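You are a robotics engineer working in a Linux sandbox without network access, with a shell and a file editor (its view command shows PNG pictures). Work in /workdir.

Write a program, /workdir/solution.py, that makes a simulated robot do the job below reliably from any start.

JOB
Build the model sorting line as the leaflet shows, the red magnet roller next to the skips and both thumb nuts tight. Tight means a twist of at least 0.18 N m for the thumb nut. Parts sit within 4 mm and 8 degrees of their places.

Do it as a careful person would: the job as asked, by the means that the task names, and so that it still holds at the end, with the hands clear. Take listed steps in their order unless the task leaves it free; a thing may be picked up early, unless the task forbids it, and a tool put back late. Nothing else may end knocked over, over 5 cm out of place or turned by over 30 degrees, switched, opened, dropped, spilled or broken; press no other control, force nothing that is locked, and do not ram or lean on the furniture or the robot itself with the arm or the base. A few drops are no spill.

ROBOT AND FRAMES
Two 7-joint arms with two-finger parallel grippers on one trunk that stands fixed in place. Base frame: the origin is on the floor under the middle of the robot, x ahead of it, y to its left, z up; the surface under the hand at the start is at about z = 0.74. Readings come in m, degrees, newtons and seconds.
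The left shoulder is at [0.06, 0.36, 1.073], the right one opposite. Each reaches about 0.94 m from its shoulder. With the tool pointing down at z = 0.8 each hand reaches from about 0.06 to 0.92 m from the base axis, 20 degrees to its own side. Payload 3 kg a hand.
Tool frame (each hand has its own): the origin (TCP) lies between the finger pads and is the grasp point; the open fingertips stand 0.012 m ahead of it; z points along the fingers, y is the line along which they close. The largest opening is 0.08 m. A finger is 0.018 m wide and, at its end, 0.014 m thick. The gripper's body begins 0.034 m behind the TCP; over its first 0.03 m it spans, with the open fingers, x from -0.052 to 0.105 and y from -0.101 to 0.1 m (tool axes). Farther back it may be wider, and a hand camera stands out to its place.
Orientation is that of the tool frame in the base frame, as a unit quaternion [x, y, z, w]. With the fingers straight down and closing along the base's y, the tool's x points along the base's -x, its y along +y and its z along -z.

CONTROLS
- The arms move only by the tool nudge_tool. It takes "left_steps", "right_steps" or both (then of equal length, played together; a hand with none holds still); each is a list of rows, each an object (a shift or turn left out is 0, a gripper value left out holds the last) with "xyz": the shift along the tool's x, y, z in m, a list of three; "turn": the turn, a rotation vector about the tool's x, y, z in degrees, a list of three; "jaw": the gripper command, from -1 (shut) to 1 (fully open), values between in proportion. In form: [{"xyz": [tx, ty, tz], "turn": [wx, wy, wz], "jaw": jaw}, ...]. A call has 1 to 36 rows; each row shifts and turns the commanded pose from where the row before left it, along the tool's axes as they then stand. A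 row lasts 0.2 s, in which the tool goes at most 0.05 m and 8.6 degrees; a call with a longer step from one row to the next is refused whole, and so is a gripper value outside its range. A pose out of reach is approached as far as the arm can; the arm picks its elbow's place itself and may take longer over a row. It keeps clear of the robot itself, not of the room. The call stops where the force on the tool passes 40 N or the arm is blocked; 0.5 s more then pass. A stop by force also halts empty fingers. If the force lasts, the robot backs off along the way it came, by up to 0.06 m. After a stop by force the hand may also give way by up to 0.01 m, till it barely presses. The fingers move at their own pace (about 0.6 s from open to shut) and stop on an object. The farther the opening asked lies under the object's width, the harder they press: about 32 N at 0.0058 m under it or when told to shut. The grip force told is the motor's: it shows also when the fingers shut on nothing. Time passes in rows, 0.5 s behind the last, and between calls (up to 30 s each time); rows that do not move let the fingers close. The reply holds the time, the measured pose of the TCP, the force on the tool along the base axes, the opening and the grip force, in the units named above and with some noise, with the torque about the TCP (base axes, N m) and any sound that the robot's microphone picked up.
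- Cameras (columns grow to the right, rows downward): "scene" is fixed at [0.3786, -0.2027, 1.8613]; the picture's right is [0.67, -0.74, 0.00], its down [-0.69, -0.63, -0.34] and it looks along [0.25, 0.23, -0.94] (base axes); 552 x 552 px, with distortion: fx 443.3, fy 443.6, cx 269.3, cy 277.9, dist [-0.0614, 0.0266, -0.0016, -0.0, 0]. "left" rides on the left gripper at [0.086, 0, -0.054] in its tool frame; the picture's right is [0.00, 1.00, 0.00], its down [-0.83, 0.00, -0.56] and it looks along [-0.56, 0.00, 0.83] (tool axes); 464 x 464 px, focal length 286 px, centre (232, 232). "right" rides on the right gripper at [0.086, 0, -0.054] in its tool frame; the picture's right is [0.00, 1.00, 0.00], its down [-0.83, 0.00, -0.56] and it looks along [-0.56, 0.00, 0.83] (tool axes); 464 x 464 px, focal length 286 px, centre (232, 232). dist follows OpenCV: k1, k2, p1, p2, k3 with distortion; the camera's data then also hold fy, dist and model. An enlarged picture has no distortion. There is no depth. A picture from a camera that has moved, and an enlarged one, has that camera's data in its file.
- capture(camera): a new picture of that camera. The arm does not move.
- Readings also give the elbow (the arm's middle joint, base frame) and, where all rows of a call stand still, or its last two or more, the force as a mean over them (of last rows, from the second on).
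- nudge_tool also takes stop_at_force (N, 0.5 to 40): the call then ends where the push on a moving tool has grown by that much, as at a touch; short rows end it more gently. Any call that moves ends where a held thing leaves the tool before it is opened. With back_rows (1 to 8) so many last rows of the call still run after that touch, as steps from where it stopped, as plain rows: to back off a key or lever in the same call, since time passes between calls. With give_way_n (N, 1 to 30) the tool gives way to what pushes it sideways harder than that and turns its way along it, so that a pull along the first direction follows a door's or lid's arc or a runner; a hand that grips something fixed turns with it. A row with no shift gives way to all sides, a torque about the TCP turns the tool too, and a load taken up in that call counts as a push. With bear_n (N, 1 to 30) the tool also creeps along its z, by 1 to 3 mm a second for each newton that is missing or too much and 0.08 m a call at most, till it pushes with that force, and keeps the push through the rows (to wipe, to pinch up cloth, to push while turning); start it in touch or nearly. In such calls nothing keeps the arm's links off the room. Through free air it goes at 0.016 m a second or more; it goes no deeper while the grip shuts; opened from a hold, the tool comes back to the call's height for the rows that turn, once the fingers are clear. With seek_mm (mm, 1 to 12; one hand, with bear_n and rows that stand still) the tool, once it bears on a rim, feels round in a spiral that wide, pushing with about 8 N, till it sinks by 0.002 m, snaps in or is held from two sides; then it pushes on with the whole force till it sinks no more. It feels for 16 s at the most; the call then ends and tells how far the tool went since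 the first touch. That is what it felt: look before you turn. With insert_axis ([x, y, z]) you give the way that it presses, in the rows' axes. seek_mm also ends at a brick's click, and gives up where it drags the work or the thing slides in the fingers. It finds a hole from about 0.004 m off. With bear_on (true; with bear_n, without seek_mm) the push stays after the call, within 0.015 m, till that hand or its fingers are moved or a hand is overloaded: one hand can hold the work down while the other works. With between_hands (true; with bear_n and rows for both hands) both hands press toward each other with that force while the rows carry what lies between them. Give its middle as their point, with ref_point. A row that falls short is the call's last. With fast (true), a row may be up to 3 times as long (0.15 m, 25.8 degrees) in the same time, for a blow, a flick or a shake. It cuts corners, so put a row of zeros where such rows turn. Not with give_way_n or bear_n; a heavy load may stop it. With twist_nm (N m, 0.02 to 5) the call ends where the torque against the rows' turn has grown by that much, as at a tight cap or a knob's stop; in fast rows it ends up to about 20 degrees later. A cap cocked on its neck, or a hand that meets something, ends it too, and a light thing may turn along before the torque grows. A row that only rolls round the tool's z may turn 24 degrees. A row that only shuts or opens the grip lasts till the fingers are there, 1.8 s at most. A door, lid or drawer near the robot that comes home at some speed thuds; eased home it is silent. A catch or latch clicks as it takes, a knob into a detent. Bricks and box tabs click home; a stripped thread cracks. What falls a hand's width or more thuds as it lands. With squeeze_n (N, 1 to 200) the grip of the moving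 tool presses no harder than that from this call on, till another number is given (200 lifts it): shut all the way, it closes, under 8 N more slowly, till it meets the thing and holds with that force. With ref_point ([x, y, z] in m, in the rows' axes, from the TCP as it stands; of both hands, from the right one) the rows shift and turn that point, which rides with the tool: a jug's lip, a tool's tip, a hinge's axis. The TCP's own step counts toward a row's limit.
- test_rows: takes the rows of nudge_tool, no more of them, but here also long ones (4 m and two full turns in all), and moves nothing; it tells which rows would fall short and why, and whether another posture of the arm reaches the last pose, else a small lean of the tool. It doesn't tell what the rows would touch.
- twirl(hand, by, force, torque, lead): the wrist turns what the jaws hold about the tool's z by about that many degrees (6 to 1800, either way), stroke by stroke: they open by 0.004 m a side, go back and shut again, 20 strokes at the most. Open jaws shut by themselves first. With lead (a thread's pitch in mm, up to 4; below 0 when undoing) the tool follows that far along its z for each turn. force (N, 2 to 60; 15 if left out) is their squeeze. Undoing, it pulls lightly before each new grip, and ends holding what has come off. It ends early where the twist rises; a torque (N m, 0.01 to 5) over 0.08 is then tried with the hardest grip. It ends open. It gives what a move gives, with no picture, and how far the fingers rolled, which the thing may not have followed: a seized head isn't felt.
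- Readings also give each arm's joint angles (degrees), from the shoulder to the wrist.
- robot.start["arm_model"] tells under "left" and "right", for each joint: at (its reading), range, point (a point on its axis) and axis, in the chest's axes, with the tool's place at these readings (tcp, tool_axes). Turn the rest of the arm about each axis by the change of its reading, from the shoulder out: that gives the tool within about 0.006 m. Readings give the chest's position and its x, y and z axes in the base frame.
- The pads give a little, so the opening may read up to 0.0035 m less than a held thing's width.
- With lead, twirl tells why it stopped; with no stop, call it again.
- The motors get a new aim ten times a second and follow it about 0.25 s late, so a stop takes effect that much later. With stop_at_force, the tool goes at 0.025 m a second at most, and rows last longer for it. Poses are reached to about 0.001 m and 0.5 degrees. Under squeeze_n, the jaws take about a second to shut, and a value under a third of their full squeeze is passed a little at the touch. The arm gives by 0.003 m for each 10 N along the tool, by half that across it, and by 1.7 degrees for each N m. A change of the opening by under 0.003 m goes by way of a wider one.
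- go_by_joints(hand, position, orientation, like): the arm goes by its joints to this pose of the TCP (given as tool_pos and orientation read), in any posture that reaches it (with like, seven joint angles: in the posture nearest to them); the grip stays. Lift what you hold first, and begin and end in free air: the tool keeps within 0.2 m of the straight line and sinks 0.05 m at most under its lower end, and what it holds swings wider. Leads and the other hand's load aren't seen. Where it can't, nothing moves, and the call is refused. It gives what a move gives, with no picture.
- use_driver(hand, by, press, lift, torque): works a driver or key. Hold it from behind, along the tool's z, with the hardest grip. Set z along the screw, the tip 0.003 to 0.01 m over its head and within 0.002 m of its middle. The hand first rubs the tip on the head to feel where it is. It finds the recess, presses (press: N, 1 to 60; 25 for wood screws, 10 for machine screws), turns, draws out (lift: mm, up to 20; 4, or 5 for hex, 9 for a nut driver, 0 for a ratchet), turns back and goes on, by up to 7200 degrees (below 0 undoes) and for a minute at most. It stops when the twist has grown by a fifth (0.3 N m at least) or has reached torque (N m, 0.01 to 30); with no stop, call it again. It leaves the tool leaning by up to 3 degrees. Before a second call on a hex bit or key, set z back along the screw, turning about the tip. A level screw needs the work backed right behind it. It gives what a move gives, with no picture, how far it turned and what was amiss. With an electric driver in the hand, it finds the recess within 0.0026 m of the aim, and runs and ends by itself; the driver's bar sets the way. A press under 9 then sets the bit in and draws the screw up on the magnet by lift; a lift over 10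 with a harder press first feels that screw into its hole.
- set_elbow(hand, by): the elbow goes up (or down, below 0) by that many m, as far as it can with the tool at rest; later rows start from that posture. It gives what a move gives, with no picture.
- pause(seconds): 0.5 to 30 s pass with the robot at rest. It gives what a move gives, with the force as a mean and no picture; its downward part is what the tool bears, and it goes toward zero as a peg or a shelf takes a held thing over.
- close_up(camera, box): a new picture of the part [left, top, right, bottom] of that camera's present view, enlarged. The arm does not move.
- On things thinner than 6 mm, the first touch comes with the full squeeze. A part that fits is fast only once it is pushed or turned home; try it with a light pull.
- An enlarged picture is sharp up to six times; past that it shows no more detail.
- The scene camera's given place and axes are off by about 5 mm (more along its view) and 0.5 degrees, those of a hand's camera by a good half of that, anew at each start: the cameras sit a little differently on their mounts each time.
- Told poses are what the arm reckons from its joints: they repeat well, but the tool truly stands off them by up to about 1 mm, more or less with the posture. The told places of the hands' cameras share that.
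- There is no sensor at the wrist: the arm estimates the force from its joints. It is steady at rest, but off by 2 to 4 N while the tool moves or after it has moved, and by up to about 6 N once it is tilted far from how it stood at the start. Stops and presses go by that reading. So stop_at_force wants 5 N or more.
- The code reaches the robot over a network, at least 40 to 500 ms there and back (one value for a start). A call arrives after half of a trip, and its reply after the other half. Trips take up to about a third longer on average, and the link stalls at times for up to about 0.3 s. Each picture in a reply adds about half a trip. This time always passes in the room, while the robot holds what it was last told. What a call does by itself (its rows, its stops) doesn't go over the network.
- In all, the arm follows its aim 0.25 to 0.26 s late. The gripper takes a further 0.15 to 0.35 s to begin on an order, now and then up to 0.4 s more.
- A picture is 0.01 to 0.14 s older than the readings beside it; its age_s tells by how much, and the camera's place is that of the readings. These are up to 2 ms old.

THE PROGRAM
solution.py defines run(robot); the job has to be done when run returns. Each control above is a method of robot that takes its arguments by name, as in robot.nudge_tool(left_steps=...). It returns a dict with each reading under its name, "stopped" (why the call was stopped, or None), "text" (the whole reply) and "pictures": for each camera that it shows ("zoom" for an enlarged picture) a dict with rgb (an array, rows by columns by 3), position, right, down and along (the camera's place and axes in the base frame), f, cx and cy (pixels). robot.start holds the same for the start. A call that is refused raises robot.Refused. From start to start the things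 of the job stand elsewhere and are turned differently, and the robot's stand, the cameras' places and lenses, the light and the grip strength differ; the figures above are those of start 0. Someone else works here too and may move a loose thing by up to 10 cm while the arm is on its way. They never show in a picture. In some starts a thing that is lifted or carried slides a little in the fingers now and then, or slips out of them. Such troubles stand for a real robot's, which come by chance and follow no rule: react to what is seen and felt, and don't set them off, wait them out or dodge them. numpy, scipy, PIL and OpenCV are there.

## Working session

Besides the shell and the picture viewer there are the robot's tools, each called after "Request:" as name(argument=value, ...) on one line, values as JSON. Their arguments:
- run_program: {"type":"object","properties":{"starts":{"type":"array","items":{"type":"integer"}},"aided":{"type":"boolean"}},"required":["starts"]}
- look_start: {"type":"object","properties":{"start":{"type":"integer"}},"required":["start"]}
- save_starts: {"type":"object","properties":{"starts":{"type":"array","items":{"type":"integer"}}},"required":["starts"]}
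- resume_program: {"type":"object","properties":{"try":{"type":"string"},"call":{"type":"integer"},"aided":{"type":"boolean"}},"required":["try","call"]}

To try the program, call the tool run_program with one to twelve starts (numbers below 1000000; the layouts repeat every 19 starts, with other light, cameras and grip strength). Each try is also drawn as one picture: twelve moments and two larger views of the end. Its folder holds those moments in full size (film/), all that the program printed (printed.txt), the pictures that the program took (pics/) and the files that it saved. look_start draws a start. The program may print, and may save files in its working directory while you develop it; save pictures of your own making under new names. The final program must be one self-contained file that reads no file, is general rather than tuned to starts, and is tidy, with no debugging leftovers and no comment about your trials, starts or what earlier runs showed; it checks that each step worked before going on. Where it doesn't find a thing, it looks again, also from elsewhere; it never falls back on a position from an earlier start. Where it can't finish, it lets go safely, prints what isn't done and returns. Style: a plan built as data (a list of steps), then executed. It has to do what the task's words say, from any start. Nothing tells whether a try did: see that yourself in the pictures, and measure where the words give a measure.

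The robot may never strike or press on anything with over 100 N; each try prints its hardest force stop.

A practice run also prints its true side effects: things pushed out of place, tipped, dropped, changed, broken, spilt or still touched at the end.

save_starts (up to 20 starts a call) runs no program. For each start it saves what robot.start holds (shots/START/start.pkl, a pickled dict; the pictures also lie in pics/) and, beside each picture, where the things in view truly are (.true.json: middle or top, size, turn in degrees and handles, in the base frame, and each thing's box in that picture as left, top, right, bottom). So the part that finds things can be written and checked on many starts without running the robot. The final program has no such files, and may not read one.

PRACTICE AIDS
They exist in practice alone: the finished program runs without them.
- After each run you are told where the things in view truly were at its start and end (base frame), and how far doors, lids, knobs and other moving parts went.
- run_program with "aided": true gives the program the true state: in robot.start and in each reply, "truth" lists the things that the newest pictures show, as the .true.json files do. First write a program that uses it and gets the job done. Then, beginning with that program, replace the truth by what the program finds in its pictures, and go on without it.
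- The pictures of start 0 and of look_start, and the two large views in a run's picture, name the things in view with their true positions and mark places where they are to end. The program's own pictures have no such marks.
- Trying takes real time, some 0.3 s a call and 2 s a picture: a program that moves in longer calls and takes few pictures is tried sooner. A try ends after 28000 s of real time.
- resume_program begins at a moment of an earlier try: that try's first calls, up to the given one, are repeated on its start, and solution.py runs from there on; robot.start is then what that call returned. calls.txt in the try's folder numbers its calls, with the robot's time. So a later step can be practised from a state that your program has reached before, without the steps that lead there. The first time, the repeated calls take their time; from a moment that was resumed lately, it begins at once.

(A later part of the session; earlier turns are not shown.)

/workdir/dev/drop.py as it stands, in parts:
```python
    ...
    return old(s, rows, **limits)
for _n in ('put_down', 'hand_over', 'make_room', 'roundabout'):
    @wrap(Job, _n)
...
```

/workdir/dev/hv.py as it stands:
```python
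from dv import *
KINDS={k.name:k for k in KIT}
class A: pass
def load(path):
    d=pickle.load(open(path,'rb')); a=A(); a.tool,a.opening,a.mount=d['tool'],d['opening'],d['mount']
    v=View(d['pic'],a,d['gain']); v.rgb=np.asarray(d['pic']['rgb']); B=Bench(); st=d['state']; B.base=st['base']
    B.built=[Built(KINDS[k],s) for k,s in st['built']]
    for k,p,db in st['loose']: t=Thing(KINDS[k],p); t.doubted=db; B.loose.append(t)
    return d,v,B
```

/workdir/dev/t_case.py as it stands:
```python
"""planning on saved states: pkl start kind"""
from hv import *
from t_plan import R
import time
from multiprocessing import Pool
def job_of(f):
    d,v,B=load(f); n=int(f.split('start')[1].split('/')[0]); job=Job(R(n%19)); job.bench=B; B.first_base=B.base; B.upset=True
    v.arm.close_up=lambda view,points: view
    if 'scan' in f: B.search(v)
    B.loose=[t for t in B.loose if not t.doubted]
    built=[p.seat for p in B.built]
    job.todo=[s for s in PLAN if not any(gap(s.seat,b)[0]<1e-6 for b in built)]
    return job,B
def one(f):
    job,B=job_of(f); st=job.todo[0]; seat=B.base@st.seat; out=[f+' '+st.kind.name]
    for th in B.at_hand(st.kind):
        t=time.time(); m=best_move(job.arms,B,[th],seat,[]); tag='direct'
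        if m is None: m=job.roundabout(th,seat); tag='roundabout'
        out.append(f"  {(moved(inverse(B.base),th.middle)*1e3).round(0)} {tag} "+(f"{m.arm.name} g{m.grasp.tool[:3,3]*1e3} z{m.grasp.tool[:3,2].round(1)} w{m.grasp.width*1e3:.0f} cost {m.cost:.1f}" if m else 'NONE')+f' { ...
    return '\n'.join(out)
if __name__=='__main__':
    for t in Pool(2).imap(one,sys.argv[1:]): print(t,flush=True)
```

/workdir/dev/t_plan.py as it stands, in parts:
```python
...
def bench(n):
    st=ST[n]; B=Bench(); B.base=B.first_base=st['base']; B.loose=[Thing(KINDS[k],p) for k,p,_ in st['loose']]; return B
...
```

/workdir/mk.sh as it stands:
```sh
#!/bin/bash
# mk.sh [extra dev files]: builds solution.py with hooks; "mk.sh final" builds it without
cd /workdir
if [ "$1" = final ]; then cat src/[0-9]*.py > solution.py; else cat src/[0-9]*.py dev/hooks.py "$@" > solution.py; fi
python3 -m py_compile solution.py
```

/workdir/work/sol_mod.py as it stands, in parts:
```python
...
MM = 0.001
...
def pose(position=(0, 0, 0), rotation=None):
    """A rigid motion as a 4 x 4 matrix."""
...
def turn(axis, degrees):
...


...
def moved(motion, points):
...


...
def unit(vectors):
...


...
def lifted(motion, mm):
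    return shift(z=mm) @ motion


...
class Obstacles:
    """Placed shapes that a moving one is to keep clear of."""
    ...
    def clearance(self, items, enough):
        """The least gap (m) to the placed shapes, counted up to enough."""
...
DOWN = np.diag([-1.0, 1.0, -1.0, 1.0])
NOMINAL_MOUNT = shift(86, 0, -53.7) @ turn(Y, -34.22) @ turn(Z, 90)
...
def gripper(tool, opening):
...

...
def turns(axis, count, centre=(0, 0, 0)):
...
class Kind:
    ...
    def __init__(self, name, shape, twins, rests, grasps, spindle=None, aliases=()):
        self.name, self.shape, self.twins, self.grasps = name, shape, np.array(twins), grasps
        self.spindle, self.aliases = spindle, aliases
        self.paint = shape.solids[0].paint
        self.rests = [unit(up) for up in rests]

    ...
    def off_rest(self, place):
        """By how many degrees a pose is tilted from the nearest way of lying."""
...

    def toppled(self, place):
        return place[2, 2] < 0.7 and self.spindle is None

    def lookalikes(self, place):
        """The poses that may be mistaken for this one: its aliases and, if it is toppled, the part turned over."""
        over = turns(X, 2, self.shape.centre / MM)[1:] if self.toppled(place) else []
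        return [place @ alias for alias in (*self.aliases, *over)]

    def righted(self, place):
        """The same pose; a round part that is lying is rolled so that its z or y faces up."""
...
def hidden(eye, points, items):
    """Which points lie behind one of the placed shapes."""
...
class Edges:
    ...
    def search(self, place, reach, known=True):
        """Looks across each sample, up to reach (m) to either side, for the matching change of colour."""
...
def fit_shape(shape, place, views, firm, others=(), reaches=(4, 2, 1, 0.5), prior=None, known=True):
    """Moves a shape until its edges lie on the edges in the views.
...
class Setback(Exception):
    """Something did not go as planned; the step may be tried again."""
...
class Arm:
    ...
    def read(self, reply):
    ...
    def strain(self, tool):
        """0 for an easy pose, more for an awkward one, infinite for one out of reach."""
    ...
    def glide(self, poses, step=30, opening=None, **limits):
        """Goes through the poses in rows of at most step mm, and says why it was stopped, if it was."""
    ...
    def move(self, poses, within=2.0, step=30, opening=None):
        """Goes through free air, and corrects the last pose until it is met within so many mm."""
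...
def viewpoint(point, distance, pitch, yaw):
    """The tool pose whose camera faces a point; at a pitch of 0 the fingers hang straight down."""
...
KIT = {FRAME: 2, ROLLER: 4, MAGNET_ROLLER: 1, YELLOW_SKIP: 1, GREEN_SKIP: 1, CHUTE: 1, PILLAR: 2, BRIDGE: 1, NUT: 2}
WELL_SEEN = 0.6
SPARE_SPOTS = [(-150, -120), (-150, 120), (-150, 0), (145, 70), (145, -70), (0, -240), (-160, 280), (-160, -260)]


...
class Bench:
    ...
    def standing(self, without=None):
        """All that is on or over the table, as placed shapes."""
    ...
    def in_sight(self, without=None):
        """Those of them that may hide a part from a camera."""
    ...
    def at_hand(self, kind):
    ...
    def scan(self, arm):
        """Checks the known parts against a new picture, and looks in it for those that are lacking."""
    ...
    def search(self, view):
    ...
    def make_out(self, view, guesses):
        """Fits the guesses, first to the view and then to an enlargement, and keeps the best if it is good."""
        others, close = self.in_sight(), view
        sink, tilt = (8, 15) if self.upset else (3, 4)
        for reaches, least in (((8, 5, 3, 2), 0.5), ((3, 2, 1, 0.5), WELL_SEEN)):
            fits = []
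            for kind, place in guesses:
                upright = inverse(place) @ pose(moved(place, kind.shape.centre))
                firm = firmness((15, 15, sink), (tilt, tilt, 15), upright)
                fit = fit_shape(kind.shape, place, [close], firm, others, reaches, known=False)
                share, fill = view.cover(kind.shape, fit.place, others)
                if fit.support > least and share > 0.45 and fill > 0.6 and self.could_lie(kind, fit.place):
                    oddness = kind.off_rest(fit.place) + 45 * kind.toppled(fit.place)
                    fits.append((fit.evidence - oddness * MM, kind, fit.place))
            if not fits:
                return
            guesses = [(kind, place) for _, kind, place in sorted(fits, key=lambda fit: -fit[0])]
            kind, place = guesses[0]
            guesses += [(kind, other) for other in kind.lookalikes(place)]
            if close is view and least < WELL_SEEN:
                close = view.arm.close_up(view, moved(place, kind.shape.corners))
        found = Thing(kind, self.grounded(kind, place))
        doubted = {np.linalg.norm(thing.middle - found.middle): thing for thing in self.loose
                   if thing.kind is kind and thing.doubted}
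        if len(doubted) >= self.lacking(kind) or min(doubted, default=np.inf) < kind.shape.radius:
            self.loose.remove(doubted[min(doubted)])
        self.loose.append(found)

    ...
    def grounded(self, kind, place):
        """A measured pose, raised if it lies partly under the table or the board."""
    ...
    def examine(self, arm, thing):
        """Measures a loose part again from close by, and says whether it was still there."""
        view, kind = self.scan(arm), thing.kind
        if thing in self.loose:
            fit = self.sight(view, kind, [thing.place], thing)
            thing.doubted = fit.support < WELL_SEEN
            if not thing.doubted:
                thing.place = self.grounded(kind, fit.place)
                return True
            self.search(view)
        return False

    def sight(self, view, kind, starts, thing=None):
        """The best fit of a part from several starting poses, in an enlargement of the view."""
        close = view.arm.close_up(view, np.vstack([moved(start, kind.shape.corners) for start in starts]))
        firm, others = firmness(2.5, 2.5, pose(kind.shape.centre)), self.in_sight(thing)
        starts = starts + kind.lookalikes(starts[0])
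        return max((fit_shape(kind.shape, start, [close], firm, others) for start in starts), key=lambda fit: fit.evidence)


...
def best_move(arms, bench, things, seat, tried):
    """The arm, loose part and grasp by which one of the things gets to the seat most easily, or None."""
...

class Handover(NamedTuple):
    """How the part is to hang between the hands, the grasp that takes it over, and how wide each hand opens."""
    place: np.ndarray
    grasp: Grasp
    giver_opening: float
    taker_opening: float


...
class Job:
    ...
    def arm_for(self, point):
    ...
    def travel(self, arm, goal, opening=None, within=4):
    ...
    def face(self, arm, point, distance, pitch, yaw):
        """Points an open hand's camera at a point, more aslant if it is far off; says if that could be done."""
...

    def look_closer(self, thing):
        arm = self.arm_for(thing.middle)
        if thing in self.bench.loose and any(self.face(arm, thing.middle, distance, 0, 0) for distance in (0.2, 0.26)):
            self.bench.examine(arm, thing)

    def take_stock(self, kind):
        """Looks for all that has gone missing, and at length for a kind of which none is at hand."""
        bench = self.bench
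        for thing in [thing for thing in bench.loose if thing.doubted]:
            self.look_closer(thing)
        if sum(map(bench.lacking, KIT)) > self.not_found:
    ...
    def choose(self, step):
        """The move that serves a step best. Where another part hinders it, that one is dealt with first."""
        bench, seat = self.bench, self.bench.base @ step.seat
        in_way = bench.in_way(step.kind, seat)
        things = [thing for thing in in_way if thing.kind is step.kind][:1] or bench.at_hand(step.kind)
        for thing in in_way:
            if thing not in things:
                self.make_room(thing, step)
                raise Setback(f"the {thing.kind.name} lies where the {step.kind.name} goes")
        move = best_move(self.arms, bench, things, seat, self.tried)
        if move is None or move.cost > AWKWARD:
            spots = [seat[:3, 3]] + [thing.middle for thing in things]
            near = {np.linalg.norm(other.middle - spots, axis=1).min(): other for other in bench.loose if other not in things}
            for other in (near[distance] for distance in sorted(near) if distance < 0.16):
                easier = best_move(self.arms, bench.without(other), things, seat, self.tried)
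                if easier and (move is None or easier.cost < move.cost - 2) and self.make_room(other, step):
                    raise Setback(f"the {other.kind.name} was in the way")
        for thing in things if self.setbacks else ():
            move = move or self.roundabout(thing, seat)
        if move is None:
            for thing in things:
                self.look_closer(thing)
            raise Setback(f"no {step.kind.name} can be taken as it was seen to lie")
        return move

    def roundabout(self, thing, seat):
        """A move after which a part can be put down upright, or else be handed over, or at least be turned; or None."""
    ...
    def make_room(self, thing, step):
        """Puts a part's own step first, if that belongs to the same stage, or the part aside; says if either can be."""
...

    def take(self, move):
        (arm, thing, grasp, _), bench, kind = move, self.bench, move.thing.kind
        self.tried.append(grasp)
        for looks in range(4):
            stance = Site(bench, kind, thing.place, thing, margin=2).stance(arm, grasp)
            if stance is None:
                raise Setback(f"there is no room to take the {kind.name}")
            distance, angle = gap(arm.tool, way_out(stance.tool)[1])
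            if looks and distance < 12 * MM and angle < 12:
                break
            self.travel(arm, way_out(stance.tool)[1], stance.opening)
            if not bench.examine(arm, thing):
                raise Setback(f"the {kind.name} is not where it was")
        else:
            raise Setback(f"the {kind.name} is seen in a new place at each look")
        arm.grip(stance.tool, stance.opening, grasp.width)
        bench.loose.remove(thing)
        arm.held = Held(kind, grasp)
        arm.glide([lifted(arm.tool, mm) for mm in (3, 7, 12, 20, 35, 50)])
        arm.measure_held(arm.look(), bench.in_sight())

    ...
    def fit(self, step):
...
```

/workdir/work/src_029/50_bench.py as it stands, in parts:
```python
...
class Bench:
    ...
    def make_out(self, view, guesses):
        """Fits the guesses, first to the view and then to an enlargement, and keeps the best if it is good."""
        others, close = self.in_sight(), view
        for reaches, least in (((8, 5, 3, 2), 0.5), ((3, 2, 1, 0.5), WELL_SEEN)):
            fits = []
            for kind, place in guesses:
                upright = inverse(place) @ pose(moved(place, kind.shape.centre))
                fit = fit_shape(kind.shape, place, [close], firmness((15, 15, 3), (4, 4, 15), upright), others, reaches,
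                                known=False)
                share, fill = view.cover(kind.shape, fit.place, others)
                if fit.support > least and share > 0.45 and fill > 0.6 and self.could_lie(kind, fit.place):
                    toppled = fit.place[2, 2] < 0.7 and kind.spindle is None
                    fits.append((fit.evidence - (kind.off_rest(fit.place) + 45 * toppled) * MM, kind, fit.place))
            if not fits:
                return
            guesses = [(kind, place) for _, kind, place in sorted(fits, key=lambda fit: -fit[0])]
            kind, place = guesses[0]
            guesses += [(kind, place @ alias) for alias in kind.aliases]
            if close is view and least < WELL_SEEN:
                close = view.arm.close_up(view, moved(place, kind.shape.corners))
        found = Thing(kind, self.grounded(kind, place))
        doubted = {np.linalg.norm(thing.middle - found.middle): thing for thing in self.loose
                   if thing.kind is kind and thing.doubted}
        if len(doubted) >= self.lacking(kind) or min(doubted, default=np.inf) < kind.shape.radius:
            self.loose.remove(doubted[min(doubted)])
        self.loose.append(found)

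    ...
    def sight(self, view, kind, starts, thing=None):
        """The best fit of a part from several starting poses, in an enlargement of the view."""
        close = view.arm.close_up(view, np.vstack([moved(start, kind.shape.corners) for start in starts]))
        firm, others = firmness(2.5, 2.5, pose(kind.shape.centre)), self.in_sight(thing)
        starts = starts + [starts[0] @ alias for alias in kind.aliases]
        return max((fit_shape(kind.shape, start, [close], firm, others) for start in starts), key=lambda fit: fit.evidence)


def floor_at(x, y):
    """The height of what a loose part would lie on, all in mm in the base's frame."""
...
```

```bash
cd /workdir && python3 - <<'EOF'
import sys; sys.path.insert(0,'dev'); from ed import *
sub(SH,'''    def toppled(self, place):
        return place[2, 2] < 0.7 and self.spindle is None

    def lookalikes(self, place):
        """The poses that may be mistaken for this one: its aliases and, if it is toppled, the part turned over."""
        over = turns(X, 2, self.shape.centre / MM)[1:] if self.toppled(place) else []
        return [place @ alias for alias in (*self.aliases, *over)]

''','')
sub(SH,'''        self.spindle, self.aliases = spindle, aliases
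''','''        self.spindle, self.aliases = spindle, aliases
        self.over = turns(X, 2, shape.centre / MM)[1]
''')
sub(B,'''                    oddness = kind.off_rest(fit.place) + 45 * kind.toppled(fit.place)
                    fits.append((fit.evidence - oddness * MM, kind, fit.place))
''','''                    toppled = fit.place[2, 2] < 0.7 and kind.spindle is None
                    fits.append((fit.evidence - kind.off_rest(fit.place) * MM - CLEARLY * toppled, kind, fit.place))
''')
sub(B,'''            guesses += [(kind, other) for other in kind.lookalikes(place)]''','''            guesses += [(kind, place @ alias) for alias in (*kind.aliases, kind.over)]''')
sub(B,'''        starts = starts + kind.lookalikes(starts[0])
        return max((fit_shape(kind.shape, start, [close], firm, others) for start in starts), key=lambda fit: fit.evidence)
''','''        starts = starts + [starts[0] @ alias for alias in kind.aliases]
        best = max((fit_shape(kind.shape, start, [close], firm, others) for start in starts), key=lambda fit: fit.evidence)
        over = fit_shape(kind.shape, best.place @ kind.over, [close], firm, others)
        return over if over.evidence > best.evidence + CLEARLY and kind.spindle is None else best
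''')
sub(B,'''WELL_SEEN = 0.6
''','''WELL_SEEN = 0.6
CLEARLY = 45 * MM  # by how much more evidence a part is believed to have toppled or turned over
''')
sub(P,'''class Handover(NamedTuple):''','''def best_drag(arms, bench, thing):
    """An arm, the pose of its shut fingertips on a loose part, and a step that takes the part into the open; or None."""
    def room(step):
        gaps = [others.clearance([(shape, pose(step * part) @ lifted(thing.place, 4))], 40 * MM) for part in (0.5, 1)]
        return gaps[1] * (gaps[0] > 0)

    shape, others = thing.kind.shape, Obstacles(bench.standing(thing))
    skin = np.vstack([moved(thing.place, solid.skin) for solid in shape.solids])
    steps = [moved(turn(Z, yaw), X * mm * MM) for mm in (12, 25, 45) for yaw in range(0, 360, 30)]
    for step in sorted(steps, key=room, reverse=True)[:8]:
        spot = thing.middle - unit(step) * 6 * MM
        spot[2] = skin[np.linalg.norm((skin - spot)[:, :2], axis=1) < 12 * MM, 2].max() + 12 * MM
        tools = [(arm, pose(spot) @ turn(Z, yaw) @ DOWN) for arm in arms for yaw in range(0, 360, 30)]
        for arm, tool in sorted(tools, key=lambda pair: pair[0].strain(pair[1])):
            way = [pose(step * part) @ lifted(tool, mm) for part in (0, 0.5, 1) for mm in (-4, 15, 40)]
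            if all(arm.strain(at) < np.inf and others.clearance(gripper(at, 0), 3 * MM) > 2 * MM for at in way):
                return arm, tool, step
    return None


class Handover(NamedTuple):''')
sub(J,'''                self.make_room(thing, step)
''','''                if not self.make_room(thing, step):
                    self.drag(thing)
''')
sub(J,'''        if move is None:
            for thing in things:
                self.look_closer(thing)
            raise Setback(f"no {step.kind.name} can be taken as it was seen to lie")
''','''        if move is None:
            stuck = f"no {step.kind.name} can be taken as it was seen to lie"
            if self.setbacks[-1:] != [stuck] or not any(map(self.drag, things)):
                for thing in things:
                    self.look_closer(thing)
            raise Setback(stuck)
''')
sub(J,'''    def take(self, move):''','''    def drag(self, thing):
        """Draws a part into the open under the fingertips; says whether there was room for that."""
        plan = best_drag(self.arms, self.bench, thing)
        if plan:
            arm, tool, step = plan
            self.travel(arm, lifted(tool, 15), opening=0, within=2)
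            arm.glide([lifted(tool, -3)], step=3, stop_at_force=6)
            pressed = lifted(arm.tool, -1.5)
            arm.glide([pressed, pose(step) @ pressed], step=4, stop_at_force=25)
            thing.place, thing.doubted = pose(step) @ thing.place, True
            arm.move([lifted(arm.tool, 50)], within=5)
        return plan is not None

    def take(self, move):''')
EOF
sed -i "s/for _n in ('put_down', 'hand_over', 'make_room', 'roundabout'):/for _n in ('put_down', 'hand_over', 'make_room', 'roundabout', 'drag'):/" dev/drop.py
cat >> dev/t_case.py <<'EOF'
EOF
python3 - <<'EOF'
s=open('/workdir/dev/t_case.py').read()
s=s.replace("""        out.append(f"  {(moved""","""        for k in range(3):
            if m is not None: break
            p=best_drag(job.arms,B,th); tag+=f' drag {p and (p[0].name,(p[2]*1e3).round(0),p[1][:2,0].round(1))}'
            if p is None: break
            th.place=pose(p[2])@th.place; m=best_move(job.arms,B,[th],seat,[]) or job.roundabout(th,seat)
        out.append(f"  {(moved""")
open('/workdir/dev/t_case.py','w').write(s)
EOF
export OMP_NUM_THREADS=1 OPENBLAS_NUM_THREADS=1; R=runs/030_start; python3 dev/t_case.py $(for s in 119 120 122; do ls $R$s/dbg/*examine.pkl | tail -1; done) ${R}115/dbg/075*.pkl; grep -v "glide\|move\|base \[" ${R}115/log.txt | sed -n 12,40p | cut -c1-170
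```

```text
runs/030_start119/dbg/122_414_examine.pkl pillar
  [  45. -216.   -5.] roundabout drag ('right', array([ 23., -39.,   0.]), array([-0.5, -0.9])) right g[0. 7. 5.] z[ 0. -1.  0.] w20 cost 0.6 7s
runs/030_start120/dbg/045_115_examine.pkl side frame
  [144.  61.  -7.] roundabout drag ('left', array([ 39., -23.,   0.]), array([-1.,  0.])) left g[  9.9 -18.   28. ] z[-1.  0.  0.] w56 cost 2.2 1s
runs/030_start122/dbg/044_113_examine.pkl side frame
  [151.  58.  -7.] roundabout drag ('left', array([ 39., -23.,   0.]), array([-1.,  0.])) left g[11.213 54.832 28.   ] z[-1.  -0.2  0. ] w56 cost 3.2 1s
runs/030_start115/dbg/075_196_scan.pkl red magnet roller
  [-13. -17.   8.] roundabout left g[ 0.  4. 16.] z[ 0.  0. -1.] w56 cost 2.4 6s
[69] examine side frame off [-0.33  0.35  0.41] 0.7 support 0.93
[75] held side frame change(tool) [-0.06  0.08  0.11  0.16 -1.19 -0.06] support 0.99 opening 0.0079
[77] held side frame change(tool) [-0.84  0.04  0.51 -0.37 -0.33 -0.03] support 0.95 opening 0.0079
[84] sight side frame off [-0.42  0.08  0.16] 0.8 support 0.89
[84] TAKE left red magnet roller [ 26.15 330.73  -2.25] grasp [0.  0.  3.5] x [-1.  0.  0.] z [ 0.  0. -1.] cost 0.8 cpu 28 real 246 sim 146.1
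[87] examine red magnet roller off [-0.8   0.44  0.54] 0.3 support 0.98
[94] held red magnet roller change(tool) [ 0.34 -0.01 -0.69 -0.1  -0.13 -0.19] support 0.82 opening 0.0187
[95] FORCED DROP red magnet roller over [  2.45 -36.96 134.49]
[96] SETBACK the red magnet roller slipped out of the fingers
[100] examine red magnet roller off [-2.5   2.04 -1.44] 1.4 support 0.08
[103] scan right 1.6s 2 pics +red magnet roller [-12.99 -16.99   9.2 ] tilt 2
[103] >> roundabout {}
[103] << roundabout False 9.9s
[106] examine red magnet roller off [0. 0. 0.] 0.0 support 0.0
[106] SETBACK no red magnet roller can be taken as it was seen to lie
[109] examine red magnet roller off [0. 0. 0.] 0.0 support 0.0
[111] scan right 0.4s 1 pics ?red magnet roller [-12.9  -17.13   9.08] tilt 2
[111] >> roundabout {}
[111] << roundabout False 9.1s
[114] examine red magnet roller off [0. 0. 0.] 0.0 support 0.0
[114] SETBACK no red magnet roller can be taken as it was seen to lie
[117] examine red magnet roller off [0. 0. 0.] 0.0 support 0.0
[119] scan right 0.3s 1 pics ?red magnet roller [-13.13 -17.31   8.93] tilt 2
[119] >> roundabout {}
[119] << roundabout False 7.7s
[122] examine red magnet roller off [0. 0. 0.] 0.0 support 0.0
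[122] SETBACK no red magnet roller can be taken as it was seen to lie
[125] examine red magnet roller off [0. 0. 0.] 0.0 support 0.0
[127] scan right 0.4s 1 pics ?red magnet roller [-13.4  -16.6    8.94] tilt 2
```

```bash
cd /workdir && python3 - <<'EOF'
import sys; sys.path.insert(0,'dev'); from ed import *
sub(B,'''        """Measures a loose part again from close by, and says whether it was still there."""
        view, kind = self.scan(arm), thing.kind
        if thing in self.loose:
            fit = self.sight(view, kind, [thing.place], thing)
            thing.doubted = fit.support < WELL_SEEN
            if not thing.doubted:
                thing.place = self.grounded(kind, fit.place)
                return True
            self.search(view)
        return False
''','''        """Measures a loose part again from close by, unless it is hidden, and says whether it is still there."""
        view, kind = self.scan(arm), thing.kind
        if thing in self.loose:
            fit = self.sight(view, kind, [thing.place], thing)
            if fit.support >= WELL_SEEN:
                thing.place, thing.doubted = self.grounded(kind, fit.place), False
            elif view.cover(kind.shape, thing.place, self.in_sight(thing))[0] > 0.25:
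                thing.doubted = True
                self.search(view)
        return thing in self.at_hand(kind)
''')
sub(J,'''    def look_closer(self, thing):
        arm = self.arm_for(thing.middle)
        if thing in self.bench.loose and any(self.face(arm, thing.middle, distance, 0, 0) for distance in (0.2, 0.26)):
            self.bench.examine(arm, thing)
''','''    def look_closer(self, thing):
        """Examines a part, from straight above if others would hide it."""
        def cover(view):
            eye = moved(viewpoint(thing.middle, *view, 0), NOMINAL_MOUNT[:3, 3])
            return round(3 * hidden(eye, moved(thing.place, thing.kind.shape.corners), self.bench.in_sight(thing)).mean())

        arm, views = self.arm_for(thing.middle), sorted(itertools.product((0.2, 0.26), (0, 30)), key=cover)
        if thing in self.bench.loose and any(self.face(arm, thing.middle, *view, 0) for view in views):
            self.bench.examine(arm, thing)
''')
EOF
./mk.sh dev/drop.py; rm -rf runs/02[0-4]_*
```

```text
(no output)
```

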